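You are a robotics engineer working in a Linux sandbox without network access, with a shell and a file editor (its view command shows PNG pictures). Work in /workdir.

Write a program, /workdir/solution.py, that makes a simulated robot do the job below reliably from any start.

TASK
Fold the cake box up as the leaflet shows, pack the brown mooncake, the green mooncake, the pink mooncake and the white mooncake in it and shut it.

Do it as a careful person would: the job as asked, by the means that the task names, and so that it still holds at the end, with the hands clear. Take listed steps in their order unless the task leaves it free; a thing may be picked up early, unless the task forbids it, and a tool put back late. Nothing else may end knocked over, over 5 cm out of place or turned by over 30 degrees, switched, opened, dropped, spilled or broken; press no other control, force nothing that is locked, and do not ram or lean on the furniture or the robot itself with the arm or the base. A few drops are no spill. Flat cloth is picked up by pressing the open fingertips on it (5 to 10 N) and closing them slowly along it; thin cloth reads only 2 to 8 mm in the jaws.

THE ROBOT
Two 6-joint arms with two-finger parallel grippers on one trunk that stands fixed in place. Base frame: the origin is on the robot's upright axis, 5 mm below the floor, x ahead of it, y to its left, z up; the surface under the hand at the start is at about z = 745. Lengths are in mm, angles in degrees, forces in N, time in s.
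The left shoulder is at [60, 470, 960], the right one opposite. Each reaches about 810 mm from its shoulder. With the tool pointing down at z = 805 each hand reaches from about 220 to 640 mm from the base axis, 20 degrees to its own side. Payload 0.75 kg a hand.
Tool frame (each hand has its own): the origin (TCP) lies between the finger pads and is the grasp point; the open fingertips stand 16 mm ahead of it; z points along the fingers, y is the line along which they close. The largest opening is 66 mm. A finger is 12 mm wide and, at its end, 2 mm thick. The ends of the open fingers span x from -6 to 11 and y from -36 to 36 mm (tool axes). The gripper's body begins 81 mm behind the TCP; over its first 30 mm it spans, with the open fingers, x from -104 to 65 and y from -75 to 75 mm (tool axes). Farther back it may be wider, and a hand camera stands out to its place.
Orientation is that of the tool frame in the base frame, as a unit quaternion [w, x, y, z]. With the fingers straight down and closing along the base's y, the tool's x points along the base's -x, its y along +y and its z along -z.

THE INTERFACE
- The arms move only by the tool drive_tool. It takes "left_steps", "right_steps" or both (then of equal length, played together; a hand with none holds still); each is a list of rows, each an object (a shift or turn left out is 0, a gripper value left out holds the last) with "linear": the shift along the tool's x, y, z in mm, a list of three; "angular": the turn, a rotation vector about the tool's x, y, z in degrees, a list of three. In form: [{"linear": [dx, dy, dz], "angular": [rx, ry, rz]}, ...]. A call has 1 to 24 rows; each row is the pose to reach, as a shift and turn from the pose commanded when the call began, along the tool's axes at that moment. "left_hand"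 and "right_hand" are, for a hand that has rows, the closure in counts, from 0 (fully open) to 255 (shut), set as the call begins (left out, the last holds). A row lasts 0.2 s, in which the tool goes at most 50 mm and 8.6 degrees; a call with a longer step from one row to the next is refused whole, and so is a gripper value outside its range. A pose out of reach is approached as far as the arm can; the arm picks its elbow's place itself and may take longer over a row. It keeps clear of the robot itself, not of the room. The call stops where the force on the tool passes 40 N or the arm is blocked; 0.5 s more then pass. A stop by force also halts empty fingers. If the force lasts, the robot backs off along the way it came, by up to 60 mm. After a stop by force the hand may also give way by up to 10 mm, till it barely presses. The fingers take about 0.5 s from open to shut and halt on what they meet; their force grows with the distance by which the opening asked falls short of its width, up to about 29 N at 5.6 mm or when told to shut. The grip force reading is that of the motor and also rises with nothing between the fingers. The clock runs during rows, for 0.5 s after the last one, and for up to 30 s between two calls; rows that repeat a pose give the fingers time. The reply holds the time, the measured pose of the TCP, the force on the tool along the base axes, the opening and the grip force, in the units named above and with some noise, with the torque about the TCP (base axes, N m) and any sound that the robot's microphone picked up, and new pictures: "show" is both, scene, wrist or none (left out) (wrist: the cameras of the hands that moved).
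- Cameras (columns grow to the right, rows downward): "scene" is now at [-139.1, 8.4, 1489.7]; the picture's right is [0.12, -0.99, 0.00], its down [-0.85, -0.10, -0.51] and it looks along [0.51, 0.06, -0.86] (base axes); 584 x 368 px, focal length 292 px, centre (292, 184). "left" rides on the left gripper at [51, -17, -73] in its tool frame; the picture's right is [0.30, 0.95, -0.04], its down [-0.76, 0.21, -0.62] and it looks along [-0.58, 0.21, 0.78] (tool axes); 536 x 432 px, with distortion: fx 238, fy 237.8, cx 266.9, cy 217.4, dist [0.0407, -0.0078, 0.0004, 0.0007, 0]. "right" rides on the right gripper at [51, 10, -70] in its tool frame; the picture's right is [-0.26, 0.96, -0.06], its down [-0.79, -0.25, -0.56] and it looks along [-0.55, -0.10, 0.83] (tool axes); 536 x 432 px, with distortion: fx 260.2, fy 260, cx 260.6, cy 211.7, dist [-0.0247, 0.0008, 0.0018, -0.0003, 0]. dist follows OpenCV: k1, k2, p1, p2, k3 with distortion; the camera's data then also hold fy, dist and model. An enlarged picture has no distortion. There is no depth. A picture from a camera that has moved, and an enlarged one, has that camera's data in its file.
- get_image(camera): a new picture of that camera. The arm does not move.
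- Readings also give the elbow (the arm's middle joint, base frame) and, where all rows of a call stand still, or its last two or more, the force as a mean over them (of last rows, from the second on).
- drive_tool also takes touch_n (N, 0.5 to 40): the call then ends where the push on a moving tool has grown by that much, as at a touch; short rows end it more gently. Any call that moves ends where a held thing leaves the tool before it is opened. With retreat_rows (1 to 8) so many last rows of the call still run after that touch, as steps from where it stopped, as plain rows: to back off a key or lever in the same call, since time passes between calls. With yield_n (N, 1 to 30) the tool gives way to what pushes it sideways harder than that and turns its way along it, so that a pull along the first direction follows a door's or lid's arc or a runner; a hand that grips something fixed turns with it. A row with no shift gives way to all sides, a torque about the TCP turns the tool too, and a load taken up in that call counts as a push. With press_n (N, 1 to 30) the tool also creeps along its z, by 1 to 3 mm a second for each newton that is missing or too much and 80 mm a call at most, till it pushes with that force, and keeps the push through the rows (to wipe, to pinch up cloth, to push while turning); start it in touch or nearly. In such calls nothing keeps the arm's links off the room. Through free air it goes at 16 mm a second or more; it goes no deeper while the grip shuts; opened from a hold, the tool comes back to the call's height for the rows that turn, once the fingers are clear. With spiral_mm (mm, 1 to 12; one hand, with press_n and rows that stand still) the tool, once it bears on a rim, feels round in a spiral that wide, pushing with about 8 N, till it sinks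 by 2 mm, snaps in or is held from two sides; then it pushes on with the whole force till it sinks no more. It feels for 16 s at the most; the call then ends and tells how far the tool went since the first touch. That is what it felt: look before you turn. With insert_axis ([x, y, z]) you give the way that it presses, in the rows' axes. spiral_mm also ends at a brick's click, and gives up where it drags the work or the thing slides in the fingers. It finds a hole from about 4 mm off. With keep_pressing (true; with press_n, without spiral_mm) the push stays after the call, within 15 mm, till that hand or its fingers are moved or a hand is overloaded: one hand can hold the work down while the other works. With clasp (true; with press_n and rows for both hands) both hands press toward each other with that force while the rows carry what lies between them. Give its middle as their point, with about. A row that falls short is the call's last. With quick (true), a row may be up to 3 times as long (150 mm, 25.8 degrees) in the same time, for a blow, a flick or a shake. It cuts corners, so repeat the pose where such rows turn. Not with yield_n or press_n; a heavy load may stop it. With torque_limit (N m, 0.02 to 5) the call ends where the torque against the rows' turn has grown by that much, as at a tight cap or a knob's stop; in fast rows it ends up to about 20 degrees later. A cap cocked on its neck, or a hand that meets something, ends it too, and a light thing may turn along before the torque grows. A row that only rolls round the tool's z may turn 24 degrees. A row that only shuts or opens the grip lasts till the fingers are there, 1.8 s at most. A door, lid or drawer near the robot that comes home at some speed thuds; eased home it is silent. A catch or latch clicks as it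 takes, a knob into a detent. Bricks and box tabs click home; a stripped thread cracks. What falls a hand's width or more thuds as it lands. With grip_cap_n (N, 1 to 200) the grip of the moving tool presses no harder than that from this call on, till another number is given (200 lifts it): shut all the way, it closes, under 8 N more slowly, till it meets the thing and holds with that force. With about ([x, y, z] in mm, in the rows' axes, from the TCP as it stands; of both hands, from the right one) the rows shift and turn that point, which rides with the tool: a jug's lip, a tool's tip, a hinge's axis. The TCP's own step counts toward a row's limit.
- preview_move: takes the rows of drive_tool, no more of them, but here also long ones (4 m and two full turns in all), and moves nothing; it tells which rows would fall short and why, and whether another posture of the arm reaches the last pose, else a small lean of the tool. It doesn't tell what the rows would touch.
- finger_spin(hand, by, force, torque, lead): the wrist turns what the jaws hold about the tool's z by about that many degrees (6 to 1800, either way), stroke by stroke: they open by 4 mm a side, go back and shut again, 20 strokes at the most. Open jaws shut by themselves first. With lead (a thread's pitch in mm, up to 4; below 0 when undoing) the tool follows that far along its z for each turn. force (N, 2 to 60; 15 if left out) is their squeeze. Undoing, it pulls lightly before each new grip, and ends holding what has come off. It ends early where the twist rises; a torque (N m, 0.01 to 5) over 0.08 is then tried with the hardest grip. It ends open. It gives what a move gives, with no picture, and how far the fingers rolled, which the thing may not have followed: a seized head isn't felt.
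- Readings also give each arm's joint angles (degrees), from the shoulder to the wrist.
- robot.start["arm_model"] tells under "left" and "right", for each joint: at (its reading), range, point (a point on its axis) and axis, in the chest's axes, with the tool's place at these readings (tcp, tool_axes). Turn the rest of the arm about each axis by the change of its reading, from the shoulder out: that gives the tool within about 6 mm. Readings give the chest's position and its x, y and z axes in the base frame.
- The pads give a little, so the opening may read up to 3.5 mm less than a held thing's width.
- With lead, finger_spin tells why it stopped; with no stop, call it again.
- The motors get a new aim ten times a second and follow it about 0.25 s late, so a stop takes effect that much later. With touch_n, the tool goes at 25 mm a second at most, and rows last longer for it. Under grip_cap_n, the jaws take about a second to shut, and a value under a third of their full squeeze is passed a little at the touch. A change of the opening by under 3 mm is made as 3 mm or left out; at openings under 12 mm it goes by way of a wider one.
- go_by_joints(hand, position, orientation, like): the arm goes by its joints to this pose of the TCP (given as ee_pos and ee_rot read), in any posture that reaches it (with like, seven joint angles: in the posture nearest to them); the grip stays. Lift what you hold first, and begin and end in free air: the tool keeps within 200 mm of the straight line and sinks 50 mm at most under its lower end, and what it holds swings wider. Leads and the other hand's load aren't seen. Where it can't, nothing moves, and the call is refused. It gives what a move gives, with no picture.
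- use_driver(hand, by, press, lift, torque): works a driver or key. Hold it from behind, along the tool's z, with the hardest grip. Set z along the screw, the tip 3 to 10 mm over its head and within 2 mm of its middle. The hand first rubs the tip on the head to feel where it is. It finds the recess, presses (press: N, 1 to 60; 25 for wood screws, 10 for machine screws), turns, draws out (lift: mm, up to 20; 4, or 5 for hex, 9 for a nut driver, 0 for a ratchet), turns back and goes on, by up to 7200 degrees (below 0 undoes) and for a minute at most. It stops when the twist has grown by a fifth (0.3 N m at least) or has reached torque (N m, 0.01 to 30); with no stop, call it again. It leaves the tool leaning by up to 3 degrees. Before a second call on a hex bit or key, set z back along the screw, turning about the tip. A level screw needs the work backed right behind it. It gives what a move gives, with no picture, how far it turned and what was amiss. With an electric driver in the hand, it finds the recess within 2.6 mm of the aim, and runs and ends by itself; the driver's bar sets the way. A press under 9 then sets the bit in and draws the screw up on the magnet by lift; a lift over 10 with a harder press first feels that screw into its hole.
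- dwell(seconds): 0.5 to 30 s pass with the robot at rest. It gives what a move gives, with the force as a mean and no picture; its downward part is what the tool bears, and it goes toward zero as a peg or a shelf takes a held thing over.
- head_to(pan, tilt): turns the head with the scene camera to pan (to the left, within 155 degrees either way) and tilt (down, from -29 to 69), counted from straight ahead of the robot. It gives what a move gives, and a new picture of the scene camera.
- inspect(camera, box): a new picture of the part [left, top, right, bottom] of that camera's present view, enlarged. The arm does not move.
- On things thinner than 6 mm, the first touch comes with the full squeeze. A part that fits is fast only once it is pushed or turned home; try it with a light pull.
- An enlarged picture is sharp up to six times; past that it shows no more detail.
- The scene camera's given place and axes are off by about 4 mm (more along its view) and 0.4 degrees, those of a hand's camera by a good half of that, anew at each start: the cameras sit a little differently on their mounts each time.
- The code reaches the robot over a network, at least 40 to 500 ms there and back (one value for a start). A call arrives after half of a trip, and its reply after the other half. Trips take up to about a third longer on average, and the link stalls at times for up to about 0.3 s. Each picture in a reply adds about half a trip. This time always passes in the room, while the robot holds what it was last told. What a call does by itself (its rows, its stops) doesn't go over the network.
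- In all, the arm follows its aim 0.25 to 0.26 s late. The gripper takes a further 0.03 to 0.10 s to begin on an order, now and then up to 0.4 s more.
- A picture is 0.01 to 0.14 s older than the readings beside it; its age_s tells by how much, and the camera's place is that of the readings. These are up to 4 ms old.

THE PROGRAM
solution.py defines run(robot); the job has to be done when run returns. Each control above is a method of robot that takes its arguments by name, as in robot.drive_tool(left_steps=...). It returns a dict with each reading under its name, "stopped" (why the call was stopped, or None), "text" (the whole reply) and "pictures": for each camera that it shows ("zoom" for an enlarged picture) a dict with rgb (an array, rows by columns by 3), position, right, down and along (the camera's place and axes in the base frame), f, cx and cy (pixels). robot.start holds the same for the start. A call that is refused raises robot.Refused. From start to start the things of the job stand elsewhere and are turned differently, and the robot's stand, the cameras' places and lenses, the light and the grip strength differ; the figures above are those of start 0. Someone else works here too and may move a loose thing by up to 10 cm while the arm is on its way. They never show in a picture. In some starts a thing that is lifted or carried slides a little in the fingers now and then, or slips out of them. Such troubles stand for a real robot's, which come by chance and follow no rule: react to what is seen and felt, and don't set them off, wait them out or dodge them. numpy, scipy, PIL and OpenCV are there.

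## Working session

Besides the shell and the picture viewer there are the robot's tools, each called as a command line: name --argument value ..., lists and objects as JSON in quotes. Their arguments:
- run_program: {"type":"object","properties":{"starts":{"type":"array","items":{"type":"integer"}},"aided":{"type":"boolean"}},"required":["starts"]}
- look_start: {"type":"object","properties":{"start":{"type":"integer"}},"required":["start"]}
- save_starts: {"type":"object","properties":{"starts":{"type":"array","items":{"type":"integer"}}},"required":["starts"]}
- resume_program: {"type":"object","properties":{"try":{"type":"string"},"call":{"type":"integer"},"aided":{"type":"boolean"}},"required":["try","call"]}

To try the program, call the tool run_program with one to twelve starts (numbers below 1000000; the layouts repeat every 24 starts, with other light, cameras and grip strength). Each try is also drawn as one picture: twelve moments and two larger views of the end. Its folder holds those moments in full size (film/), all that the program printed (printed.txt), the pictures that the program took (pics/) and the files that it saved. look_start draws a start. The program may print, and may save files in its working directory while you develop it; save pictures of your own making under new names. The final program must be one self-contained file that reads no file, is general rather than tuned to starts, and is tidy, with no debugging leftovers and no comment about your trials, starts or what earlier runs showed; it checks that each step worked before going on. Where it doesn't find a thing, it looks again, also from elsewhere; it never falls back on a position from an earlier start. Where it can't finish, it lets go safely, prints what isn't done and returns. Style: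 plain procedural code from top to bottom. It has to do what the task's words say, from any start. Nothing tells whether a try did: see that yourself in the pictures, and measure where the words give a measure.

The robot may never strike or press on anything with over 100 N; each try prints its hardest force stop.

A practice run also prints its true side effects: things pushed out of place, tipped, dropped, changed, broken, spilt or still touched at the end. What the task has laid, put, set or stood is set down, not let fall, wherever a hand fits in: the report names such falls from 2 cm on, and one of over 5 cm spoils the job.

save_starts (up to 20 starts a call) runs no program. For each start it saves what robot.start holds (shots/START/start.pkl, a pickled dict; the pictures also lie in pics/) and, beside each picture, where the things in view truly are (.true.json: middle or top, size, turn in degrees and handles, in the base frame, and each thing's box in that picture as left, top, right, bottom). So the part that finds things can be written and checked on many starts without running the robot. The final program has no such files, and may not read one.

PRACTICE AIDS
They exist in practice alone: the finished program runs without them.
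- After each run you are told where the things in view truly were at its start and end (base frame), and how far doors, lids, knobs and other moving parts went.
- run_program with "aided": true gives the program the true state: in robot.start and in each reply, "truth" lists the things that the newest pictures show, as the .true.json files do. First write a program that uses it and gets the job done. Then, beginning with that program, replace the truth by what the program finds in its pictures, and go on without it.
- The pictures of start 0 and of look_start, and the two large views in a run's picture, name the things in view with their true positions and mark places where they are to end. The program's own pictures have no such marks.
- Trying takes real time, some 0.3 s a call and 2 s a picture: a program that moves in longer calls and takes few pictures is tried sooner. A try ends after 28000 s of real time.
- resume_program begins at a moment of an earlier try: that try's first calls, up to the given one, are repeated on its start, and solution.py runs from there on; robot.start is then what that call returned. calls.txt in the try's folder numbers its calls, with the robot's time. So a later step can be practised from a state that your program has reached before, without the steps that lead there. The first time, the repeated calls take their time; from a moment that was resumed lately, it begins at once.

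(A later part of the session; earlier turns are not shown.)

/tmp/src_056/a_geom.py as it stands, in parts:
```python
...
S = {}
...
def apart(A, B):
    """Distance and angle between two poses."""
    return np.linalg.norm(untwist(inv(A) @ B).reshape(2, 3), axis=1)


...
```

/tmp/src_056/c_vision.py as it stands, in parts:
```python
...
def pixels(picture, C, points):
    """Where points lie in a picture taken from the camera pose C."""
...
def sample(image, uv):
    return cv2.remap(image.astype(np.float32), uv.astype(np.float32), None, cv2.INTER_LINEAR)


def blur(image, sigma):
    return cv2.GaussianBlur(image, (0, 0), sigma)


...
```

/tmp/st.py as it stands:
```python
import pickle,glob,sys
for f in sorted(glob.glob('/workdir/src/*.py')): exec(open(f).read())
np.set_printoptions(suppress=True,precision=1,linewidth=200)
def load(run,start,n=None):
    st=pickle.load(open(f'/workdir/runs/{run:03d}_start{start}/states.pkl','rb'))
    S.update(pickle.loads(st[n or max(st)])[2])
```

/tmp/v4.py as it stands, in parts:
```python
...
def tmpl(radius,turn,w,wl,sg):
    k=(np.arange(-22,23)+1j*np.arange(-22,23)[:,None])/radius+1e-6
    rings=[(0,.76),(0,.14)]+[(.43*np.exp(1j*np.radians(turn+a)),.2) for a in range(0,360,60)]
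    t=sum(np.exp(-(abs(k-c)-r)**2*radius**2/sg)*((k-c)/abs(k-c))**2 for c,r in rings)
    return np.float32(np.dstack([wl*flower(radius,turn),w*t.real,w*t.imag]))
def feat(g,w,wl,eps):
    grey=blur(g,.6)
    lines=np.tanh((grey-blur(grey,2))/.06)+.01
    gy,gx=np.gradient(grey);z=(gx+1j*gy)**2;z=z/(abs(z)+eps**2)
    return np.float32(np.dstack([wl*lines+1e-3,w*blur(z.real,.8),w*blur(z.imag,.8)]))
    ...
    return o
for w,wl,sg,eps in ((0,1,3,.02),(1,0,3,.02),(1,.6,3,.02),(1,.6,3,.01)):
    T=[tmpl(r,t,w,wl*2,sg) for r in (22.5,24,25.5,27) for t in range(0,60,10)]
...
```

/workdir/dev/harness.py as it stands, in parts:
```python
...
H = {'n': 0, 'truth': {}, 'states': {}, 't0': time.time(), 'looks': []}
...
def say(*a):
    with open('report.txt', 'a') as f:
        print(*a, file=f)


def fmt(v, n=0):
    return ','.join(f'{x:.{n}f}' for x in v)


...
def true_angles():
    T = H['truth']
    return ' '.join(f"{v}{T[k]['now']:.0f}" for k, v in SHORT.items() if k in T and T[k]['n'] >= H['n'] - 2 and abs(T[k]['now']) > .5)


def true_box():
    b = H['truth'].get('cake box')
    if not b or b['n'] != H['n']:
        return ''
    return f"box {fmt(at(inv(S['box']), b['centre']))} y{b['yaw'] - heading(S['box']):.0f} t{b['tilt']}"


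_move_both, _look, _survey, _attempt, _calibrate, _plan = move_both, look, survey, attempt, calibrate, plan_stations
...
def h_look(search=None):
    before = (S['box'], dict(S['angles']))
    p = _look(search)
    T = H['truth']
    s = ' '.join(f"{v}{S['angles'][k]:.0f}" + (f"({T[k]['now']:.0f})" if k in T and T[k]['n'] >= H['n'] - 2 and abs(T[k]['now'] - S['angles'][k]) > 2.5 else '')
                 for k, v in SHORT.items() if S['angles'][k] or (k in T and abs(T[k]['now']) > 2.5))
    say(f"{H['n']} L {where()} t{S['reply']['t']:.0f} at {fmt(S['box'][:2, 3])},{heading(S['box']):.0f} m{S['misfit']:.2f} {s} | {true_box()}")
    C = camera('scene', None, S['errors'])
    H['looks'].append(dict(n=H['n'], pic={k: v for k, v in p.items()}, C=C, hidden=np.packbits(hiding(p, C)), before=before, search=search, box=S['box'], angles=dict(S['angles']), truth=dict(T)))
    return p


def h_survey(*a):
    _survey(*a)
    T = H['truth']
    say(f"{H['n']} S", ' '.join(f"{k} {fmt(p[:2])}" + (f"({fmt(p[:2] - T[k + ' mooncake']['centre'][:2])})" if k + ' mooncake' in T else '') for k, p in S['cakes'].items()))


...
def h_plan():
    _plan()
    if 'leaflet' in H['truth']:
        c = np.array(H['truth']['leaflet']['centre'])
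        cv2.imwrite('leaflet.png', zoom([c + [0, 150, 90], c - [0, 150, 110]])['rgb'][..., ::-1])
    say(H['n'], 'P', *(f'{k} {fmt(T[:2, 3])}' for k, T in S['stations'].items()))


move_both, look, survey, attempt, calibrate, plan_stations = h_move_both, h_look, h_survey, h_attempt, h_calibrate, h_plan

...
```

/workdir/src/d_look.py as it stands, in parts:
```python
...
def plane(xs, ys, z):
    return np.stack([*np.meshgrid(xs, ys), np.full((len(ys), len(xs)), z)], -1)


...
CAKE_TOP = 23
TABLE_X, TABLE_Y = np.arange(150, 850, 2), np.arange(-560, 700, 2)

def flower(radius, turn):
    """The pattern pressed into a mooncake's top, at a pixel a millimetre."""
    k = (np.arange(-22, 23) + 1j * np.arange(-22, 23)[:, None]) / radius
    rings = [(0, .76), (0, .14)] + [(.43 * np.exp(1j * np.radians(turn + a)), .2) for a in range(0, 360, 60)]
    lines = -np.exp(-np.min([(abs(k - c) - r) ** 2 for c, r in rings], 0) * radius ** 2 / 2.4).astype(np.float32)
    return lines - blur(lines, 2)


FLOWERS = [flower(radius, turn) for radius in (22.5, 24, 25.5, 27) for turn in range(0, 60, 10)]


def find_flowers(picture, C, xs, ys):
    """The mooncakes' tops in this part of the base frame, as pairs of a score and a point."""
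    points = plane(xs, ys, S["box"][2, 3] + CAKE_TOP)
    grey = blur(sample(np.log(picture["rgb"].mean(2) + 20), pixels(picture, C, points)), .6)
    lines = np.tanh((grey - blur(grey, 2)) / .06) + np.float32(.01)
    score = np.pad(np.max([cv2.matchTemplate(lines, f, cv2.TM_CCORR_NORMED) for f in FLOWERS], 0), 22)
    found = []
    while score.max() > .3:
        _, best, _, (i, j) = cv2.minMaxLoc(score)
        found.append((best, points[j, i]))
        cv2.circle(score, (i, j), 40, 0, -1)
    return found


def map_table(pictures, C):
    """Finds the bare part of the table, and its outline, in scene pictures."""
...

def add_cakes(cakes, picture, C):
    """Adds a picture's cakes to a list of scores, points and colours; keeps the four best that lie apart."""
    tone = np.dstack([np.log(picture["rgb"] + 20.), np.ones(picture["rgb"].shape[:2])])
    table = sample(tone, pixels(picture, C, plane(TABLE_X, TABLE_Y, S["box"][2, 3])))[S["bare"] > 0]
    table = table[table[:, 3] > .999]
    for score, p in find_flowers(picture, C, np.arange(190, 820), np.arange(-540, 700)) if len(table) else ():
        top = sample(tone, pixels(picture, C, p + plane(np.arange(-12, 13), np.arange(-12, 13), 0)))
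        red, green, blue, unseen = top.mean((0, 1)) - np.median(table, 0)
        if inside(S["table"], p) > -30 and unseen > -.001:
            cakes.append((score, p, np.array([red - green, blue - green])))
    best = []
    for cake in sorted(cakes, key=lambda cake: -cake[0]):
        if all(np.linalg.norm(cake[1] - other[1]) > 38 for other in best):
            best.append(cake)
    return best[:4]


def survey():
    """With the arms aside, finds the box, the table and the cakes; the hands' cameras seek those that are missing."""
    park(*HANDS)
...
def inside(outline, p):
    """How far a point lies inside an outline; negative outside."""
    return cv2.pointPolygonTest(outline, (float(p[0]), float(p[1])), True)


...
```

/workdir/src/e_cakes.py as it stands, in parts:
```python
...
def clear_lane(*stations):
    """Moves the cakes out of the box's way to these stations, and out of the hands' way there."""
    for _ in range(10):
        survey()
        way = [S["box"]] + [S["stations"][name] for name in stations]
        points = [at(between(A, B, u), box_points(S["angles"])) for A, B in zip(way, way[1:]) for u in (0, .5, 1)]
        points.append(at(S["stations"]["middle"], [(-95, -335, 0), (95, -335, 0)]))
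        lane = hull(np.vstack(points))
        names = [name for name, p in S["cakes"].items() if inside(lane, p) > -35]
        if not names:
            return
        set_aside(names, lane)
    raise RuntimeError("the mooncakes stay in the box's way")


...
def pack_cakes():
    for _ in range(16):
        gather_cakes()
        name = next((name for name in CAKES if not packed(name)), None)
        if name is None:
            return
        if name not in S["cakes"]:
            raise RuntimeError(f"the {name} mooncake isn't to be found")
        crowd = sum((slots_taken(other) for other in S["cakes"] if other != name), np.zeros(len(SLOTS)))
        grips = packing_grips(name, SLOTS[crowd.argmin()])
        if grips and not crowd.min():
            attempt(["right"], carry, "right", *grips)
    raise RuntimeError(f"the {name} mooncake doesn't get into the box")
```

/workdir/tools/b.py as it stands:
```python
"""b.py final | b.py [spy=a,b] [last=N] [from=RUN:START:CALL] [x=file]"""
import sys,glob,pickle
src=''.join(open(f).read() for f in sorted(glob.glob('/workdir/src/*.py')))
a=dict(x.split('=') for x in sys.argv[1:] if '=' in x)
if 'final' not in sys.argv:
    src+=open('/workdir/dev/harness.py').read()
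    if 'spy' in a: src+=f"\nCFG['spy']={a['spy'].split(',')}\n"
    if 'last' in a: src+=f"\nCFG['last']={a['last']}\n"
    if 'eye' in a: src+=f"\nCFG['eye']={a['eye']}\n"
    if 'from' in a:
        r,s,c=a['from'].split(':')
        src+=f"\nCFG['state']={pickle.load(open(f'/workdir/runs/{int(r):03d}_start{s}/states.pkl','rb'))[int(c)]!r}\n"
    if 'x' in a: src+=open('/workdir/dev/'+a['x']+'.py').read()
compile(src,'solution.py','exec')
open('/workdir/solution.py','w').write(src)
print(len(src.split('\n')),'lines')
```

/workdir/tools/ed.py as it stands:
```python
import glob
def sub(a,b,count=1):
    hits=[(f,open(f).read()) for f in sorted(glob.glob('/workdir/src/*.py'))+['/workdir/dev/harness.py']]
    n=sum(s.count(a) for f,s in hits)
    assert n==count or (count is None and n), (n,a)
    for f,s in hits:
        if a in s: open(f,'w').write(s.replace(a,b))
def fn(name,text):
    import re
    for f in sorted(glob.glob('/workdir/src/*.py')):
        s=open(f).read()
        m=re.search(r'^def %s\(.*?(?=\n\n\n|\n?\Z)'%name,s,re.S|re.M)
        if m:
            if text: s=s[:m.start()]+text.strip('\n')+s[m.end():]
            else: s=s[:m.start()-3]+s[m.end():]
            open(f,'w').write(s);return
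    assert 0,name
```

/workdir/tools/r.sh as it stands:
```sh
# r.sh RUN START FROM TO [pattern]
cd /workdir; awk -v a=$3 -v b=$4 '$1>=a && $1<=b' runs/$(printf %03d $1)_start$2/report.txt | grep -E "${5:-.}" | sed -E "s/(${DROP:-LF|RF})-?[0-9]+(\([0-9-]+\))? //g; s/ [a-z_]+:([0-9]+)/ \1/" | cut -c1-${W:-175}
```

```bash
cd /workdir && cat > /tmp/v5.py <<'E'
src=open('/tmp/v4.py').read();exec(src[:src.index('for w,wl,sg,eps')])
import time
def both(g,n,sg=2,eps=.015,hp=2.5):
    F=feat(g,1,1,eps);o=[]
    Fa=F[...,0].copy();Fb=F[...,1:].copy()+np.float32(1e-2)
    A=np.array([cv2.matchTemplate(Fa,t[0],cv2.TM_CCORR_NORMED) for t in T]);B=np.array([cv2.matchTemplate(Fb,t[1],cv2.TM_CCORR_NORMED) for t in T])
    sc=(A+B).max(0)/2
    for _ in range(n):
        _,b,_,(i,j)=cv2.minMaxLoc(sc);k=(A[:,j,i]+B[:,j,i]).argmax();o.append((b,A[k,j,i],B[k,j,i]));cv2.circle(sc,(i,j),40,0,-1)
    return o
for sg,hp in ((3,0),(3,4)):
    T=[tmpl(r,t,1,1,sg) for r in (22.5,24,25.5,27) for t in range(0,60,10)]
    T=[(t[...,0].copy(),t[...,1:].copy()-(blur(t[...,1:].copy(),hp) if hp else 0)) for t in T]
    Hs=np.array([both(g,2) for f,g in D if 'zoom' not in f])
    Zs=np.array([both(g[:560,30:560],5) for f,g in D if 'zoom' in f]).reshape(-1,3)
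    print(sg,hp,'hand',np.sort(Hs[:,0,0]*100).astype(int)[20:],'2nd',np.sort(Hs[:,1,0]*100).astype(int)[-6:])
    print(' zoom',np.sort(Zs[:,0]*100).astype(int)[15:50])
E
time python3 /tmp/v5.py
```

```text
3 0 hand [26 26 26 28 28 29 34 42 42 43 43 44 44 47 47 48 49 51 51 52 52 52 53 53 54 54 54 55 57 58 60 60 60 62 62 63] 2nd [21 23 23 23 24 52]
 zoom [18 19 19 19 19 19 19 19 19 20 20 20 20 20 20 20 21 22 22 32 32 32 43 47 47 47 47 47 47 48 48 48 48 48 49]
3 4 hand [19 19 20 21 21 22 27 35 36 36 37 38 39 39 41 41 41 42 42 43 43 45 45 45 45 47 47 47 50 50 51 51 52 53 53 54] 2nd [15 15 15 16 16 46]
 zoom [16 16 16 17 17 17 17 17 18 18 18 18 18 18 18 19 19 19 19 20 20 22 36 39 40 40 40 40 40 40 40 40 40 41 41]
real	0m45.400s
user	0m43.392s
sys	0m1.631s
```

```bash
cd /workdir && cat > /tmp/p.py <<'E'
import sys;sys.path.insert(0,'tools')
from ed import *
fn('flower','''def flower(radius, turn):
    """The pattern pressed into a mooncake's top, at a pixel a millimetre: its dark lines, and their directions."""
    k = (np.arange(-22, 23) + 1j * np.arange(-22, 23)[:, None]) / radius
    rings = [(0, .76), (0, .14)] + [(.43 * np.exp(1j * np.radians(turn + a)), .2) for a in range(0, 360, 60)]
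    near = np.array([np.exp(-(abs(k - c) - r) ** 2 * radius ** 2 / 2.7) for c, r in rings], np.float32)
    ways = sum(line * np.exp(2j * np.angle(k - c)) for line, (c, _) in zip(near, rings))
    lines, ways = -near.max(0), np.float32(np.dstack([ways.real, ways.imag]))
    return lines - blur(lines, 2), ways - blur(ways, 4)
''')
fn('find_flowers','''def find_flowers(picture, C, xs, ys):
    """The mooncakes' tops in this part of the base frame, as pairs of a score and a point."""
    points = plane(xs, ys, S["box"][2, 3] + CAKE_TOP)
    grey = blur(sample(np.log(picture["rgb"].mean(2) + 20), pixels(picture, C, points)), .6)
    ways = (np.gradient(grey, axis=1) + 1j * np.gradient(grey, axis=0)) ** 2
    ways = blur(np.dstack([ways.real, ways.imag]) / (abs(ways)[..., None] + .015 ** 2), .8)
    layers = np.float32(np.tanh((grey - blur(grey, 2)) / .06) + .01), np.float32(ways + .01)
    scores = [sum(cv2.matchTemplate(*pair, cv2.TM_CCORR_NORMED) for pair in zip(layers, f)) for f in FLOWERS]
    score, found = np.pad(np.max(scores, 0) / 2, 22), []
    while score.max() > .27:
        _, best, _, (i, j) = cv2.minMaxLoc(score)
        found.append((best, points[j, i]))
        cv2.circle(score, (i, j), 40, 0, -1)
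    return found
''')
fn('add_cakes','''def add_cakes(cakes, picture, C):
    """Adds a picture's cakes to a list of scores, points and colours; keeps the four best that lie apart."""
    tone = np.dstack([np.log(picture["rgb"] + 20.), np.ones(picture["rgb"].shape[:2])])
    points = plane(TABLE_X, TABLE_Y, S["box"][2, 3])
    table = sample(tone, pixels(picture, C, points))
    seen = (S["bare"] > 0) & (table[..., 3] > .999)
    if not seen.any():
        return cakes
    for score, p in find_flowers(picture, C, *(np.arange(v.min() - 60, v.max() + 60) for v in points[seen].T[:2])):
        top = sample(tone, pixels(picture, C, p + plane(np.arange(-12, 13), np.arange(-12, 13), 0)))
        red, green, blue, unseen = top.mean((0, 1)) - np.median(table[seen], 0)
        if inside(S["table"], p) > -30 and unseen > -.001:
            cakes.append((score, p, np.array([red - green, blue - green])))
    best = []
    for cake in sorted(cakes, key=lambda cake: -cake[0]):
        if all(np.linalg.norm(cake[1] - other[1]) > 38 for other in best):
            best.append(cake)
    return best[:4]
''')
sub('''    for _ in range(10):
        survey()
        way =''','''    for _ in range(16):
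        survey()
        way =''')
E
python3 /tmp/p.py && python3 - <<'E'
p='dev/harness.py';s=open(p).read()
a=s.index("    if 'leaflet' in");b=s.index("    say(H['n'], 'P'")
s=s[:a]+s[b:]
s=s.replace("move_both, look, survey, attempt, calibrate, plan_stations = h_","""_ff = find_flowers


def find_flowers(picture, C, xs, ys):
    r = _ff(picture, C, xs, ys)
    if len(xs) < 100 or any(s < .36 for s, _ in r):
        say(H['n'], 'F', len(xs), *(f'{s:.2f}@{fmt(p[:2])}' for s, p in r))
    return r


move_both, look, survey, attempt, calibrate, plan_stations = h_""")
s=s.replace("""    p = _look(search)
""","""    try:
        p = _look(search)
    except RuntimeError:
        say(H['n'], '!! look failed', S['misfit'], true_angles(), true_box())
        raise
""")
s=s.replace("""f"({fmt(p[:2] - T[k + ' mooncake']['centre'][:2])})" ""","""f"({fmt(p[:2] - T[k + ' mooncake']['centre'][:2])})" + 'TILT' * (T[k + ' mooncake']['tilt'] > 3) """)
open(p,'w').write(s)
E
python3 tools/b.py
```

```text
1629 lines
```

run_program --starts '[19,0,1,2,3,5,6,12]' --aided true

```text
start 19: the program ran to its end; ended at 405 s after 162 calls; force stops 0; side effects: none; picture: runs/058_start19/film.png
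truly, at the start (base frame, mm): cake box middle [444.0, 140.0, 735.0], turned -22.0 degrees; brown mooncake middle [321.0, -91.0, 747.0], turned 128.0 degrees; cake box inside top [445.0, 141.0, 736.0], turned -22.0 degrees; green mooncake middle [432.0, -260.0, 747.0], turned 152.0 degrees; pink mooncake middle [500.0, -95.0, 747.0], turned -105.0 degrees; white mooncake middle [281.0, -142.0, 747.0], turned -46.0 degrees; cake box inner wall middle [384.0, -8.0, 735.0], turned to -0.0 degrees (shut 90.0, open 0.0); cake box left front ear middle [302.0, 87.0, 735.0], turned to -0.0 degrees (shut 90.0, open 0.0); cake box right front ear middle [509.0, 2.0, 735.0], turned to -0.0 degrees (shut 90.0, open 0.0); cake box wall top middle [395.0, 18.0, 735.0], turned to -0.0 degrees (shut 90.0, open 0.0); cake box front wall middle [406.0, 45.0, 735.0], turned to -0.0 degrees (shut 90.0, open 0.0); cake box left side middle [341.0, 182.0, 735.0], turned to -0.0 degrees (shut 90.0, open 0.0); cake box left back ear middle [380.0, 276.0, 735.0], turned to 0.0 degrees (shut 90.0, open 0.0); cake box back wall middle [483.0, 234.0, 735.0], turned to -0.0 degrees (shut 90.0, open 0.0); cake box right side middle [548.0, 97.0, 735.0], turned to -0.0 degrees (shut 90.0, open 0.0)
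truly, at the end (base frame, mm): cake box middle [444.0, 140.0, 735.0], turned -22.0 degrees; brown mooncake middle [582.0, -196.0, 747.0], turned 150.0 degrees; cake box inside top [445.0, 141.0, 736.0], turned -22.0 degrees; green mooncake middle [550.0, -274.0, 747.0], turned -175.0 degrees; pink mooncake middle [580.0, -356.0, 747.0], turned -123.0 degrees; white mooncake middle [281.0, -142.0, 747.0], turned -46.0 degrees; cake box inner wall middle [384.0, -8.0, 735.0], turned to -0.0 degrees (shut 90.0, open 0.0); cake box wall top middle [395.0, 18.0, 735.0], turned to -0.0 degrees (shut 90.0, open 0.0); cake box front wall middle [406.0, 45.0, 735.0], turned to -0.0 degrees (shut 90.0, open 0.0); cake box left front ear middle [302.0, 87.0, 735.0], turned to -0.0 degrees (shut 90.0, open 0.0); cake box right front ear middle [509.0, 2.0, 735.0], turned to -0.0 degrees (shut 90.0, open 0.0); cake box left lid wing middle [428.0, 365.0, 735.0], turned to 0.0 degrees (shut 90.0, open 0.0); cake box left side middle [341.0, 182.0, 735.0], turned to -0.0 degrees (shut 90.0, open 0.0); cake box right side middle [548.0, 97.0, 735.0], turned to -0.0 degrees (shut 90.0, open 0.0); cake box left back ear middle [380.0, 276.0, 735.0], turned to 0.0 degrees (shut 90.0, open 0.0); cake box lid flap middle [555.0, 409.0, 735.0], turned to 0.0 degrees (shut 90.0, open 0.0)
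truly, parts that move: cake box inner wall turns from 90 (shut) to 0 (open) degrees: -0 at the start, -0 to -0 on the way, -0 at the end; cake box left front ear turns from 90 (shut) to 0 (open) degrees: -0 at the start, -0 to -0 on the way, -0 at the end; cake box right front ear turns from 90 (shut) to 0 (open) degrees: -0 at the start, -0 to -0 on the way, -0 at the end; cake box wall top turns from 90 (shut) to 0 (open) degrees: -0 at the start, -0 to -0 on the way, -0 at the end; cake box front wall turns from 90 (shut) to 0 (open) degrees: -0 at the start, -0 to -0 on the way, -0 at the end; cake box left side turns from 90 (shut) to 0 (open) degrees: -0 at the start, -0 to -0 on the way, -0 at the end; cake box left back ear turns from 90 (shut) to 0 (open) degrees: 0 at the start, 0 to 0 on the way, 0 at the end; cake box back wall turns from 90 (shut) to 0 (open) degrees: -0 at the start, -0 to -0 on the way, -0 at the end
FAILED 162 RuntimeError("the mooncakes stay in the box's way")

start 0: the program ran to its end; ended at 775 s after 374 calls; force stops 1, the hardest at 40 N; side effects: none; picture: runs/058_start0/film.png
truly, at the start (base frame, mm): cake box middle [538.0, 267.0, 747.0], turned -20.0 degrees; brown mooncake middle [522.0, -210.0, 759.0], turned -67.0 degrees; cake box inside top [538.0, 269.0, 748.0], turned -20.0 degrees; green mooncake middle [382.0, 49.0, 759.0], turned -173.0 degrees; pink mooncake middle [393.0, -256.0, 759.0], turned -83.0 degrees; white mooncake middle [564.0, 18.0, 759.0], turned 136.0 degrees; cake box left front ear middle [397.0, 210.0, 747.0], turned to -0.0 degrees (shut 90.0, open 0.0); cake box inner wall middle [483.0, 117.0, 747.0], turned to -0.0 degrees (shut 90.0, open 0.0); cake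 box wall top middle [492.0, 144.0, 747.0], turned to -0.0 degrees (shut 90.0, open 0.0); cake box left side middle [432.0, 306.0, 747.0], turned to -0.0 degrees (shut 90.0, open 0.0); cake box front wall middle [502.0, 171.0, 747.0], turned to -0.0 degrees (shut 90.0, open 0.0); cake box left back ear middle [467.0, 401.0, 747.0], turned to 0.0 degrees (shut 90.0, open 0.0); cake box right front ear middle [607.0, 132.0, 747.0], turned to -0.0 degrees (shut 90.0, open 0.0)
truly, at the end (base frame, mm): cake box middle [524.0, 138.0, 747.0], turned -2.0 degrees; brown mooncake middle [613.0, -308.0, 759.0], turned -81.0 degrees; cake box inside top [524.0, 139.0, 748.0], turned -2.0 degrees; green mooncake middle [646.0, -151.0, 759.0], turned 168.0 degrees; pink mooncake middle [632.0, -229.0, 759.0], turned -113.0 degrees; white mooncake middle [713.0, 585.0, 759.0], turned -172.0 degrees; cake box left lid wing middle [430.0, 344.0, 747.0], turned to 0.1 degrees (shut 90.0, open 0.0); cake box lid flap middle [535.0, 429.0, 747.0], turned to 0.0 degrees (shut 90.0, open 0.0); cake box lid middle [532.0, 337.0, 747.0], turned to -0.0 degrees (shut 90.0, open 0.0); cake box left back ear middle [434.0, 243.0, 771.0], turned to -5.0 degrees (shut 90.0, open 0.0)
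truly, parts that move: cake box left front ear turns from 90 (shut) to 0 (open) degrees: -0 at the start, -19.5 to -0 on the way, -5 at the end; cake box inner wall turns from 90 (shut) to 0 (open) degrees: -0 at the start, -0 to -0 on the way, 0 at the end; cake box wall top turns from 90 (shut) to 0 (open) degrees: -0 at the start, -0 to -0 on the way, -0 at the end; cake box left side turns from 90 (shut) to 0 (open) degrees: -0 at the start, -0 to 143.5 on the way, 77.4 at the end; cake box front wall turns from 90 (shut) to 0 (open) degrees: -0 at the start, -0 to 0.2 on the way, 0.1 at the end; cake box left back ear turns from 90 (shut) to 0 (open) degrees: 0 at the start, -19.6 to 0.1 on the way, -5 at the end; cake box right front ear turns from 90 (shut) to 0 (open) degrees: -0 at the start, -0 to 0.2 on the way, 0.2 at the end; cake box left lid wing turns from 90 (shut) to 0 (open) degrees: 0 at the start, 0 to 0.1 on the way, 0.1 at the end
FAILED 374 RuntimeError("the right side doesn't stay up")

start 1: the program ran to its end; ended at 1980 s after 849 calls; force stops 2, the hardest at 40 N; side effects: none; picture: runs/058_start1/film.png
truly, at the start (base frame, mm): cake box middle [415.0, 168.0, 746.0], turned -52.0 degrees; brown mooncake middle [429.0, -67.0, 757.0], turned 45.0 degrees; cake box inside top [416.0, 169.0, 748.0], turned -52.0 degrees; green mooncake middle [331.0, -234.0, 757.0], turned -106.0 degrees; pink mooncake middle [303.0, -58.0, 757.0], turned -11.0 degrees; white mooncake middle [554.0, -1.0, 757.0], turned 128.0 degrees; cake box right front ear middle [402.0, 17.0, 746.0], turned to -0.0 degrees (shut 90.0, open 0.0); cake box front wall middle [334.0, 105.0, 746.0], turned to -0.0 degrees (shut 90.0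, open 0.0); cake box wall top middle [311.0, 88.0, 746.0], turned to -0.0 degrees (shut 90.0, open 0.0); cake box left front ear middle [265.0, 194.0, 746.0], turned to -0.0 degrees (shut 90.0, open 0.0); cake box inner wall middle [289.0, 70.0, 746.0], turned to -0.0 degrees (shut 90.0, open 0.0); cake box left side middle [346.0, 257.0, 746.0], turned to -0.0 degrees (shut 90.0, open 0.0); cake box right side middle [484.0, 79.0, 746.0], turned to -0.0 degrees (shut 90.0, open 0.0); cake box back wall middle [496.0, 231.0, 746.0], turned to -0.0 degrees (shut 90.0, open 0.0); cake box left back ear middle [427.0, 319.0, 746.0], turned to 0.0 degrees (shut 90.0, open 0.0); cake box right back ear middle [564.0, 142.0, 746.0], turned to 0.0 degrees (shut 90.0, open 0.0)
truly, at the end (base frame, mm): cake box middle [379.0, -25.0, 746.0], turned -4.0 degrees
truly, parts that move: cake box right front ear turns from 90 (shut) to 0 (open) degrees: -0 at the start, -25.5 to 147.4 on the way, 89.6 at the end; cake box front wall turns from 90 (shut) to 0 (open) degrees: -0 at the start, -4.7 to 91.5 on the way, 89.5 at the end; cake box wall top turns from 90 (shut) to 0 (open) degrees: -0 at the start, -0.3 to 84.3 on the way, 83.6 at the end; cake box left front ear turns from 90 (shut) to 0 (open) degrees: -0 at the start, -31.7 to 147.8 on the way, 89.6 at the end; cake box inner wall turns from 90 (shut) to 0 (open) degrees: -0 at the start, -0 to 125.9 on the way, 95.5 at the end; cake box left side turns from 90 (shut) to 0 (open) degrees: -0 at the start, -0 to 148 on the way, 89 at the end; cake box right side turns from 90 (shut) to 0 (open) degrees: -0 at the start, -0 to 145.6 on the way, 89.4 at the end; cake box back wall turns from 90 (shut) to 0 (open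) degrees: -0 at the start, -3.2 to 90.5 on the way, 87.6 at the end
done

start 2: the program ran to its end; ended at 665 s after 318 calls; force stops 4, the hardest at 40 N; side effects: none; picture: runs/058_start2/film.png
truly, at the start (base frame, mm): cake box middle [381.0, 364.0, 745.0], turned -17.0 degrees; brown mooncake middle [579.0, 55.0, 758.0], turned -123.0 degrees; cake box inside top [382.0, 366.0, 747.0], turned -17.0 degrees; green mooncake middle [510.0, 165.0, 758.0], turned -58.0 degrees; pink mooncake middle [605.0, -133.0, 758.0], turned 92.0 degrees; white mooncake middle [420.0, 26.0, 758.0], turned 105.0 degrees; cake box left side middle [274.0, 397.0, 745.0], turned to -0.0 degrees (shut 90.0, open 0.0); cake box back wall middle [411.0, 462.0, 745.0], turned to -0.0 degrees (shut 90.0, open 0.0); cake box front wall middle [352.0, 266.0, 745.0], turned to -0.0 degrees (shut 90.0, open 0.0); cake box left back ear middle [303.0, 494.0, 745.0], turned to 0.0 degrees (shut 90.0, open 0.0); cake box left front ear middle [244.0, 298.0, 745.0], turned to -0.0 degrees (shut 90.0, open 0.0); cake box wall top middle [343.0, 239.0, 745.0], turned to -0.0 degrees (shut 90.0, open 0.0); cake box right side middle [489.0, 332.0, 745.0], turned to -0.0 degrees (shut 90.0, open 0.0); cake box right back ear middle [518.0, 429.0, 745.0], turned to 0.0 degrees (shut 90.0, open 0.0); cake box inner wall middle [335.0, 211.0, 745.0], turned to -0.0 degrees (shut 90.0, open 0.0); cake box right front ear middle [459.0, 234.0, 745.0], turned to -0.0 degrees (shut 90.0, open 0.0)
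truly, at the end (base frame, mm): cake box middle [541.0, 147.0, 746.0], turned -4.0 degrees; brown mooncake middle [694.0, 44.0, 758.0], turned -127.0 degrees; cake box inside top [541.0, 149.0, 747.0], turned -4.0 degrees; green mooncake middle [701.0, 125.0, 758.0], turned -59.0 degrees; pink mooncake middle [605.0, -133.0, 758.0], turned 92.0 degrees; white mooncake middle [602.0, -65.0, 758.0], turned 34.0 degrees; cake box right side middle [653.0, 139.0, 746.0], turned to 0.1 degrees (shut 90.0, open 0.0); cake box back wall middle [549.0, 249.0, 746.0], turned to 0.0 degrees (shut 90.0, open 0.0); cake box left side middle [452.0, 154.0, 771.0], turned to 82.8 degrees (shut 90.0, open 0.0); cake box right back ear middle [660.0, 240.0, 746.0], turned to 0.1 degrees (shut 90.0, open 0.0); cake box front wall middle [533.0, 45.0, 746.0], turned to 0.1 degrees (shut 90.0, open 0.0); cake box left back ear middle [454.0, 255.0, 770.0], turned to -9.8 degrees (shut 90.0, open 0.0); cake box right front ear middle [645.0, 36.0, 746.0], turned to 0.2 degrees (shut 90.0, open 0.0); cake box wall top middle [531.0, 16.0, 746.0], turned to -0.0 degrees (shut 90.0, open 0.0); cake box left front ear middle [439.0, 53.0, 770.0], turned to -9.8 degrees (shut 90.0, open 0.0); cake box lid middle [556.0, 346.0, 745.0], turned to -0.0 degrees (shut 90.0, open 0.0)
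truly, parts that move: cake box left side turns from 90 (shut) to 0 (open) degrees: -0 at the start, -0 to 144.1 on the way, 82.8 at the end; cake box back wall turns from 90 (shut) to 0 (open) degrees: -0 at the start, -0 to -0 on the way, 0 at the end; cake box front wall turns from 90 (shut) to 0 (open) degrees: -0 at the start, -0 to 0.1 on the way, 0.1 at the end; cake box left back ear turns from 90 (shut) to 0 (open) degrees: 0 at the start, -22.2 to 0 on the way, -9.8 at the end; cake box left front ear turns from 90 (shut) to 0 (open) degrees: -0 at the start, -22.3 to -0 on the way, -9.8 at the end; cake box wall top turns from 90 (shut) to 0 (open) degrees: -0 at the start, -0.1 to -0 on the way, -0 at the end; cake box right side turns from 90 (shut) to 0 (open) degrees: -0 at the start, -0 to 0.1 on the way, 0.1 at the end; cake box right back ear turns from 90 (shut) to 0 (open) degrees: 0 at the start, 0 to 0.1 on the way, 0.1 at the end
FAILED 318 RuntimeError('a pose was out of reach')

start 3: the program ran to its end; ended at 1511 s after 688 calls; force stops 1, the hardest at 40 N; side effects: none; picture: runs/058_start3/film.png
truly, at the start (base frame, mm): cake box middle [385.0, 264.0, 747.0], turned 44.0 degrees; brown mooncake middle [541.0, -91.0, 758.0], turned -8.0 degrees; cake box inside top [384.0, 265.0, 749.0], turned 44.0 degrees; green mooncake middle [366.0, -144.0, 758.0], turned 115.0 degrees; pink mooncake middle [420.0, -7.0, 758.0], turned -58.0 degrees; white mooncake middle [510.0, -311.0, 758.0], turned -84.0 degrees; cake box left side middle [304.0, 186.0, 747.0], turned to 0.0 degrees (shut 90.0, open 0.0); cake box left front ear middle [375.0, 112.0, 747.0], turned to -0.0 degrees (shut 90.0, open 0.0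); cake box left back ear middle [233.0, 260.0, 747.0], turned to 0.0 degrees (shut 90.0, open 0.0); cake box front wall middle [455.0, 190.0, 747.0], turned to -0.0 degrees (shut 90.0, open 0.0); cake box back wall middle [314.0, 338.0, 747.0], turned to -0.0 degrees (shut 90.0, open 0.0); cake box wall top middle [475.0, 169.0, 747.0], turned to -0.0 degrees (shut 90.0, open 0.0); cake box inner wall middle [495.0, 148.0, 747.0], turned to -0.0 degrees (shut 90.0, open 0.0); cake box left lid wing middle [171.0, 340.0, 747.0], turned to 0.0 degrees (shut 90.0, open 0.0); cake box right side middle [466.0, 341.0, 747.0], turned to -0.0 degrees (shut 90.0, open 0.0); cake box lid middle [247.0, 408.0, 747.0], turned to -0.0 degrees (shut 90.0, open 0.0)
truly, at the end (base frame, mm): cake box middle [396.0, -25.0, 747.0], turned 1.0 degrees; brown mooncake middle [663.0, -167.0, 769.0], turned -114.0 degrees; cake box inside top [396.0, -23.0, 749.0], turned 1.0 degrees; green mooncake middle [665.0, -316.0, 758.0], turned 41.0 degrees; pink mooncake middle [595.0, -155.0, 758.0], turned -68.0 degrees; white mooncake middle [584.0, -268.0, 758.0], turned -112.0 degrees; cake box lid flap middle [393.0, 197.0, 892.0], turned to 62.4 degrees (shut 90.0, open 0.0); cake box left lid wing middle [314.0, 135.0, 842.0], turned to 93.7 degrees (shut 90.0, open 0.0)
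truly, parts that move: cake box left side turns from 90 (shut) to 0 (open) degrees: 0 at the start, 0 to 144.7 on the way, 89 at the end; cake box left front ear turns from 90 (shut) to 0 (open) degrees: -0 at the start, -23.1 to 147.8 on the way, 89.6 at the end; cake box left back ear turns from 90 (shut) to 0 (open) degrees: 0 at the start, -23.1 to 148.4 on the way, 85 at the end; cake box front wall turns from 90 (shut) to 0 (open) degrees: -0 at the start, -2.1 to 92.5 on the way, 89.5 at the end; cake box back wall turns from 90 (shut) to 0 (open) degrees: -0 at the start, -2.1 to 90 on the way, 39.4 at the end; cake box wall top turns from 90 (shut) to 0 (open) degrees: -0 at the start, -0.1 to 84.3 on the way, 84.2 at the end; cake box inner wall turns from 90 (shut) to 0 (open) degrees: -0 at the start, -0 to 120.5 on the way, 95 at the end; cake box left lid wing turns from 90 (shut) to 0 (open) degrees: 0 at the start, 0 to 160.3 on the way, 93.7 at the end
FAILED 688 RuntimeError("the brown mooncake isn't to be found")

start 5: the program ran to its end; ended at 883 s after 434 calls; force stops 6, the hardest at 70 N; side effects: none; picture: runs/058_start5/film.png
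truly, at the start (base frame, mm): cake box middle [491.0, 219.0, 748.0], turned 15.0 degrees; brown mooncake middle [327.0, -81.0, 759.0], turned 70.0 degrees; cake box inside top [491.0, 221.0, 749.0], turned 15.0 degrees; green mooncake middle [458.0, -128.0, 759.0], turned 52.0 degrees; pink mooncake middle [326.0, -142.0, 759.0], turned 121.0 degrees; white mooncake middle [308.0, 86.0, 759.0], turned -141.0 degrees; cake box left side middle [383.0, 190.0, 748.0], turned to -0.0 degrees (shut 90.0, open 0.0); cake box left front ear middle [410.0, 91.0, 748.0], turned to -0.0 degrees (shut 90.0, open 0.0); cake box left back ear middle [356.0, 288.0, 748.0], turned to 0.0 degrees (shut 90.0, open 0.0); cake box inner wall middle [533.0, 65.0, 748.0], turned to -0.0 degrees (shut 90.0, open 0.0); cake box wall top middle [525.0, 93.0, 748.0], turned to -0.0 degrees (shut 90.0, open 0.0); cake box front wall middle [518.0, 121.0, 748.0], turned to -0.0 degrees (shut 90.0, open 0.0); cake box back wall middle [464.0, 318.0, 748.0], turned to -0.0 degrees (shut 90.0, open 0.0); cake box left lid wing middle [340.0, 388.0, 748.0], turned to 0.0 degrees (shut 90.0, open 0.0); cake box lid middle [439.0, 412.0, 748.0], turned to 0.0 degrees (shut 90.0, open 0.0); cake box right side middle [599.0, 249.0, 748.0], turned to -0.0 degrees (shut 90.0, open 0.0)
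truly, at the end (base frame, mm): cake box middle [517.0, 157.0, 748.0], turned 3.0 degrees; brown mooncake middle [664.0, -272.0, 759.0], turned 3.0 degrees; cake box inside top [517.0, 159.0, 749.0], turned 3.0 degrees; green mooncake middle [570.0, -255.0, 759.0], turned 33.0 degrees; pink mooncake middle [603.0, -173.0, 759.0], turned 69.0 degrees; white mooncake middle [633.0, -95.0, 759.0], turned -174.0 degrees; cake box lid flap middle [502.0, 449.0, 748.0], turned to 0.0 degrees (shut 90.0, open 0.0); cake box left lid wing middle [406.0, 354.0, 748.0], turned to 0.1 degrees (shut 90.0, open 0.0); cake box lid middle [507.0, 356.0, 748.0], turned to -0.0 degrees (shut 90.0, open 0.0); cake box left back ear middle [416.0, 253.0, 772.0], turned to -12.9 degrees (shut 90.0, open 0.0); cake box right lid wing middle [608.0, 365.0, 748.0], turned to 0.1 degrees (shut 90.0, open 0.0); cake box back wall middle [512.0, 259.0, 748.0], turned to 0.0 degrees (shut 90.0, open 0.0)
truly, parts that move: cake box left side turns from 90 (shut) to 0 (open) degrees: -0 at the start, -0 to 146.1 on the way, 83.4 at the end; cake box left front ear turns from 90 (shut) to 0 (open) degrees: -0 at the start, -26.9 to -0 on the way, -12.8 at the end; cake box left back ear turns from 90 (shut) to 0 (open) degrees: 0 at the start, -26.8 to 0.1 on the way, -12.9 at the end; cake box inner wall turns from 90 (shut) to 0 (open) degrees: -0 at the start, -0 to 0.1 on the way, 0 at the end; cake box wall top turns from 90 (shut) to 0 (open) degrees: -0 at the start, -0.1 to -0 on the way, -0 at the end; cake box front wall turns from 90 (shut) to 0 (open) degrees: -0 at the start, -0 to 0.3 on the way, 0 at the end; cake box back wall turns from 90 (shut) to 0 (open) degrees: -0 at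 the start, -0 to 0.1 on the way, 0 at the end; cake box left lid wing turns from 90 (shut) to 0 (open) degrees: 0 at the start, 0 to 0.1 on the way, 0.1 at the end
FAILED 434 RuntimeError("the right side doesn't stay up")

start 6: the program ran to its end; ended at 835 s after 424 calls; force stops 0; side effects: cake box inner is still touched; picture: runs/058_start6/film.png
truly, at the start (base frame, mm): cake box middle [398.0, 308.0, 741.0], turned 46.0 degrees; brown mooncake middle [321.0, -23.0, 753.0], turned -119.0 degrees; cake box inside top [397.0, 310.0, 742.0], turned 46.0 degrees; green mooncake middle [479.0, -309.0, 753.0], turned 41.0 degrees; pink mooncake middle [409.0, -289.0, 753.0], turned -88.0 degrees; white mooncake middle [467.0, -64.0, 753.0], turned 174.0 degrees; cake box left front ear middle [396.0, 157.0, 741.0], turned to -0.0 degrees (shut 90.0, open 0.0); cake box left side middle [321.0, 227.0, 741.0], turned to 0.0 degrees (shut 90.0, open 0.0); cake box front wall middle [473.0, 238.0, 741.0], turned to -0.0 degrees (shut 90.0, open 0.0); cake box wall top middle [494.0, 218.0, 741.0], turned to -0.0 degrees (shut 90.0, open 0.0); cake box inner wall middle [514.0, 198.0, 741.0], turned to -0.0 degrees (shut 90.0, open 0.0); cake box left back ear middle [248.0, 297.0, 741.0], turned to 0.0 degrees (shut 90.0, open 0.0); cake box back wall middle [324.0, 379.0, 741.0], turned to -0.0 degrees (shut 90.0, open 0.0); cake box right front ear middle [550.0, 319.0, 741.0], turned to -0.0 degrees (shut 90.0, open 0.0); cake box right side middle [476.0, 390.0, 741.0], turned to -0.0 degrees (shut 90.0, open 0.0); cake box right back ear middle [402.0, 460.0, 741.0], turned to 0.0 degrees (shut 90.0, open 0.0)
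truly, at the end (base frame, mm): cake box middle [388.0, -25.0, 741.0], turned 2.0 degrees; brown mooncake middle [641.0, -246.0, 753.0], turned 173.0 degrees; cake box inside top [388.0, -23.0, 742.0], turned 2.0 degrees; green mooncake middle [558.0, -279.0, 753.0], turned 71.0 degrees; pink mooncake middle [653.0, -328.0, 753.0], turned -153.0 degrees; white mooncake middle [617.0, -116.0, 753.0], turned -169.0 degrees; cake box inner wall middle [394.0, -185.0, 741.0], turned to 0.4 degrees (shut 90.0, open 0.0); cake box wall top middle [393.0, -156.0, 741.0], turned to 0.5 degrees (shut 90.0, open 0.0); cake box front wall middle [392.0, -127.0, 741.0], turned to -1.1 degrees (shut 90.0, open 0.0); cake box right front ear middle [455.0, -99.0, 773.0], turned to 83.8 degrees (shut 90.0, open 0.0); cake box left front ear middle [333.0, -104.0, 767.0], turned to 83.6 degrees (shut 90.0, open 0.0); cake box right side middle [480.0, -21.0, 766.0], turned to 76.8 degrees (shut 90.0, open 0.0); cake box left side middle [301.0, -28.0, 767.0], turned to 89.1 degrees (shut 90.0, open 0.0); cake box back wall middle [384.0, 77.0, 741.0], turned to 0.3 degrees (shut 90.0, open 0.0); cake box right back ear middle [477.0, 80.0, 765.0], turned to -2.8 degrees (shut 90.0, open 0.0); cake box left back ear middle [283.0, 69.0, 766.0], turned to -28.6 degrees (shut 90.0, open 0.0)
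truly, parts that move: cake box left front ear turns from 90 (shut) to 0 (open) degrees: -0 at the start, -57 to 147.5 on the way, 83.6 at the end; cake box left side turns from 90 (shut) to 0 (open) degrees: 0 at the start, 0 to 154.4 on the way, 89.1 at the end; cake box front wall turns from 90 (shut) to 0 (open) degrees: -0 at the start, -3 to 0.5 on the way, -1.1 at the end; cake box wall top turns from 90 (shut) to 0 (open) degrees: -0 at the start, -0.1 to 0.8 on the way, 0.5 at the end; cake box inner wall turns from 90 (shut) to 0 (open) degrees: -0 at the start, -0 to 1.5 on the way, 0.4 at the end; cake box left back ear turns from 90 (shut) to 0 (open) degrees: 0 at the start, -57 to 0 on the way, -28.6 at the end; cake box back wall turns from 90 (shut) to 0 (open) degrees: -0 at the start, -1.9 to 0.8 on the way, 0.3 at the end; cake box right front ear turns from 90 (shut) to 0 (open) degrees: -0 at the start, -16.4 to 147.7 on the way, 83.8 at the end
FAILED 424 RuntimeError("the left back ear doesn't stay in")

start 12: the program ran to its end; ended at 913 s after 424 calls; force stops 3, the hardest at 40 N; side effects: none; picture: runs/058_start12/film.png
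truly, at the start (base frame, mm): cake box middle [416.0, 22.0, 751.0], turned 14.0 degrees; brown mooncake middle [438.0, -201.0, 764.0], turned 20.0 degrees; cake box inside top [416.0, 24.0, 752.0], turned 14.0 degrees; green mooncake middle [343.0, -290.0, 764.0], turned -156.0 degrees; pink mooncake middle [315.0, -201.0, 764.0], turned 108.0 degrees; white mooncake middle [564.0, -297.0, 764.0], turned 137.0 degrees; cake box left side middle [308.0, -5.0, 751.0], turned to 0.0 degrees (shut 90.0, open 0.0); cake box left back ear middle [283.0, 94.0, 751.0], turned to 0.0 degrees (shut 90.0, open 0.0); cake box back wall middle [391.0, 121.0, 751.0], turned to -0.0 degrees (shut 90.0, open 0.0); cake box left front ear middle [333.0, -105.0, 751.0], turned to -0.0 degrees (shut 90.0, open 0.0); cake box front wall middle [441.0, -77.0, 751.0], turned to -0.0 degrees (shut 90.0, open 0.0); cake box wall top middle [449.0, -105.0, 751.0], turned to -0.0 degrees (shut 90.0, open 0.0); cake box right side middle [525.0, 50.0, 751.0], turned to -0.0 degrees (shut 90.0, open 0.0); cake box inner wall middle [455.0, -132.0, 751.0], turned to -0.0 degrees (shut 90.0, open 0.0); cake box left lid wing middle [268.0, 194.0, 751.0], turned to 0.0 degrees (shut 90.0, open 0.0); cake box right back ear middle [500.0, 148.0, 751.0], turned to 0.0 degrees (shut 90.0, open 0.0)
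truly, at the end (base frame, mm): cake box middle [546.0, 138.0, 751.0], turned 4.0 degrees; brown mooncake middle [565.0, -382.0, 764.0], turned -2.0 degrees; cake box inside top [546.0, 139.0, 753.0], turned 4.0 degrees; green mooncake middle [581.0, -480.0, 764.0], turned 120.0 degrees; pink mooncake middle [581.0, -208.0, 764.0], turned 158.0 degrees; white mooncake middle [564.0, -297.0, 764.0], turned 137.0 degrees; cake box lid flap middle [523.0, 428.0, 751.0], turned to 0.0 degrees (shut 90.0, open 0.0); cake box left lid wing middle [429.0, 332.0, 751.0], turned to 0.0 degrees (shut 90.0, open 0.0); cake box lid middle [531.0, 336.0, 751.0], turned to 0.0 degrees (shut 90.0, open 0.0); cake box left back ear middle [445.0, 232.0, 776.0], turned to -6.9 degrees (shut 90.0, open 0.0)
truly, parts that move: cake box left side turns from 90 (shut) to 0 (open) degrees: 0 at the start, 0 to 143.7 on the way, 82 at the end; cake box left back ear turns from 90 (shut) to 0 (open) degrees: 0 at the start, -20.4 to 0 on the way, -6.9 at the end; cake box back wall turns from 90 (shut) to 0 (open) degrees: -0 at the start, -0 to 0.1 on the way, -0 at the end; cake box left front ear turns from 90 (shut) to 0 (open) degrees: -0 at the start, -20.4 to -0 on the way, -6.9 at the end; cake box front wall turns from 90 (shut) to 0 (open) degrees: -0 at the start, -0 to 0.6 on the way, 0.4 at the end; cake box wall top turns from 90 (shut) to 0 (open) degrees: -0 at the start, -0.1 to -0 on the way, -0 at the end; cake box right side turns from 90 (shut) to 0 (open) degrees: -0 at the start, -0 to 0.6 on the way, 0.6 at the end; cake box inner wall turns from 90 (shut) to 0 (open) degrees: -0 at the start, -0 to 0.1 on the way, 0 at the end
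FAILED 424 RuntimeError("the right side doesn't stay up")
```

```bash
cd /workdir; for s in 2 12; do echo "--- $s"; W=130 sh tools/r.sh 58 $s 100 330 ' [L] |!!|==' | awk '/== step 1/{f=1} f' | head -9; done; grep -n "overfold_panel" runs/058_start2/report.txt | head -24 | cut -d: -f2- | sed 's/overfold_panel://' | cut -c1-100
```

```text
--- 2
133 == step 1 t298 real 308
161 L 1172 t359 at 400,165,-2 m0.10 LS63 LB0 | box -2,4,0 y0 t0
173 !! 1154 stopped in row 1 (left hand): the force on the tool passed its limit at 40 N (the readings are from after the 
173 !! attempt failed overfold_panel stopped in row 1 (left hand): the force on the tool passed its limit at 40 N (th
180 L 1172 t389 at 434,164,-1 m0.10 LS77 LB-0 | box -3,4,0 y-0 t0
192 !! 1154 stopped in row 1 (left hand): the force on the tool passed its limit at 40 N (the readings are from after the 
192 !! attempt failed overfold_panel stopped in row 1 (left hand): the force on the tool passed its limit at 40 N (th
198 L 1172 t420 at 463,161,-2 m0.10 LS81 LB-7 | box -2,5,0 y1 t0
206 !! 1154 stopped in row 1 (left hand): the force on the tool passed its limit at 40 N (the readings are from after the 
--- 12
161 == step 1 t363 real 369
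188 L 1172 t421 at 405,151,1 m0.01 LS57 LB0 | box -0,1,-1 y0 t0
201 !! 1154 stopped in row 1 (left hand): the force on the tool passed its limit at 40 N (the readings are from after the 
201 !! attempt failed overfold_panel stopped in row 1 (left hand): the force on the tool passed its limit at 40 N (th
208 L 1172 t450 at 441,152,4 m0.02 LS76 LB0 | box -0,2,-1 y-1 t0
220 !! 1154 stopped in row 1 (left hand): the force on the tool passed its limit at 40 N (the readings are from after the 
220 !! attempt failed overfold_panel stopped in row 1 (left hand): the force on the tool passed its limit at 40 N (th
227 L 1172 t480 at 474,154,5 m0.02 LS79 LB-4 | box -0,2,-1 y-0 t0
239 !! 1154 stopped in row 1 (left hand): the force on the tool passed its limit at 40 N (the readings are from after the 
166 . 1150 | l -73.4,-0.0,2.6 e -0.3,-0.0,2.0 g57/0 F -0,-0,15
167 . 1150 | l -70.7,-0.1,2.5 e -1.2,-0.1,2.1 g49/0 F -0,-0,14
168 . 1151 | l -64.9,-0.5,15.0 e 0.2,-0.5,0.8 g47/0 F -0,-1,11
169 . 1154 | l -62.1,-0.1,13.5 e 1.3,-0.1,0.4 g41/0 F -0,0,14
170 . 1154 | l -60.2,-0.3,11.6 e 0.9,-0.3,0.1 g35/0 F 1,-1,14
171 . 1154 | l -57.8,-0.2,10.5 e 0.9,-0.2,0.7 g31/0 F 0,-1,15
172 . 1154 | l -56.6,-0.4,9.7 e -0.2,-0.4,1.5 g28/0 F 0,-1,15
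173 !! 1154 stopped in row 1 (left hand): the force on the tool passed its limit at 40 N (the readin
173 !! attempt failed overfold_panel stopped in row 1 (left hand): the force on the tool passed its 
185 . 1150 | l -68.1,-0.4,2.3 e -2.6,-0.4,1.7 g58/0 F -1,-1,13
186 . 1151 | l -60.9,-0.8,17.0 e -0.7,-0.8,0.4 g54/0 F -0,-1,12
187 . 1154 | l -58.1,-0.9,15.3 e 0.4,-0.9,-0.1 g48/0 F -0,-0,14
188 . 1154 | l -55.7,-0.7,13.7 e 0.4,-0.7,-0.0 g43/0 F 0,-1,14
189 . 1154 | l -53.2,-0.9,12.1 e 0.5,-0.9,0.1 g37/0 F -0,-0,16
190 . 1154 | l -51.5,-1.1,11.1 e -0.2,-1.1,0.8 g33/0 F 0,-1,15
191 . 1154 | l -50.0,-1.0,10.1 e -1.1,-1.0,1.4 g30/3 F 0,-1,15
192 !! 1154 stopped in row 1 (left hand): the force on the tool passed its limit at 40 N (the readin
192 !! attempt failed overfold_panel stopped in row 1 (left hand): the force on the tool passed its 
203 . 1150 | l -65.1,0.9,2.3 e 0.3,0.9,1.7 g57/0 F 0,-0,13
204 . 1151 | l -57.9,0.6,16.8 e 2.4,0.6,0.2 g54/0 F 1,-1,12
205 . 1154 | l -57.5,0.6,16.8 e 1.1,0.6,1.4 g54/0 F 1,-1,15
206 !! 1154 stopped in row 1 (left hand): the force on the tool passed its limit at 40 N (the readin
206 !! attempt failed overfold_panel stopped in row 1 (left hand): the force on the tool passed its 
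217 . 1150 | l -65.3,0.5,2.4 e 0.1,0.5,1.8 g57/0 F 0,-0,14
```

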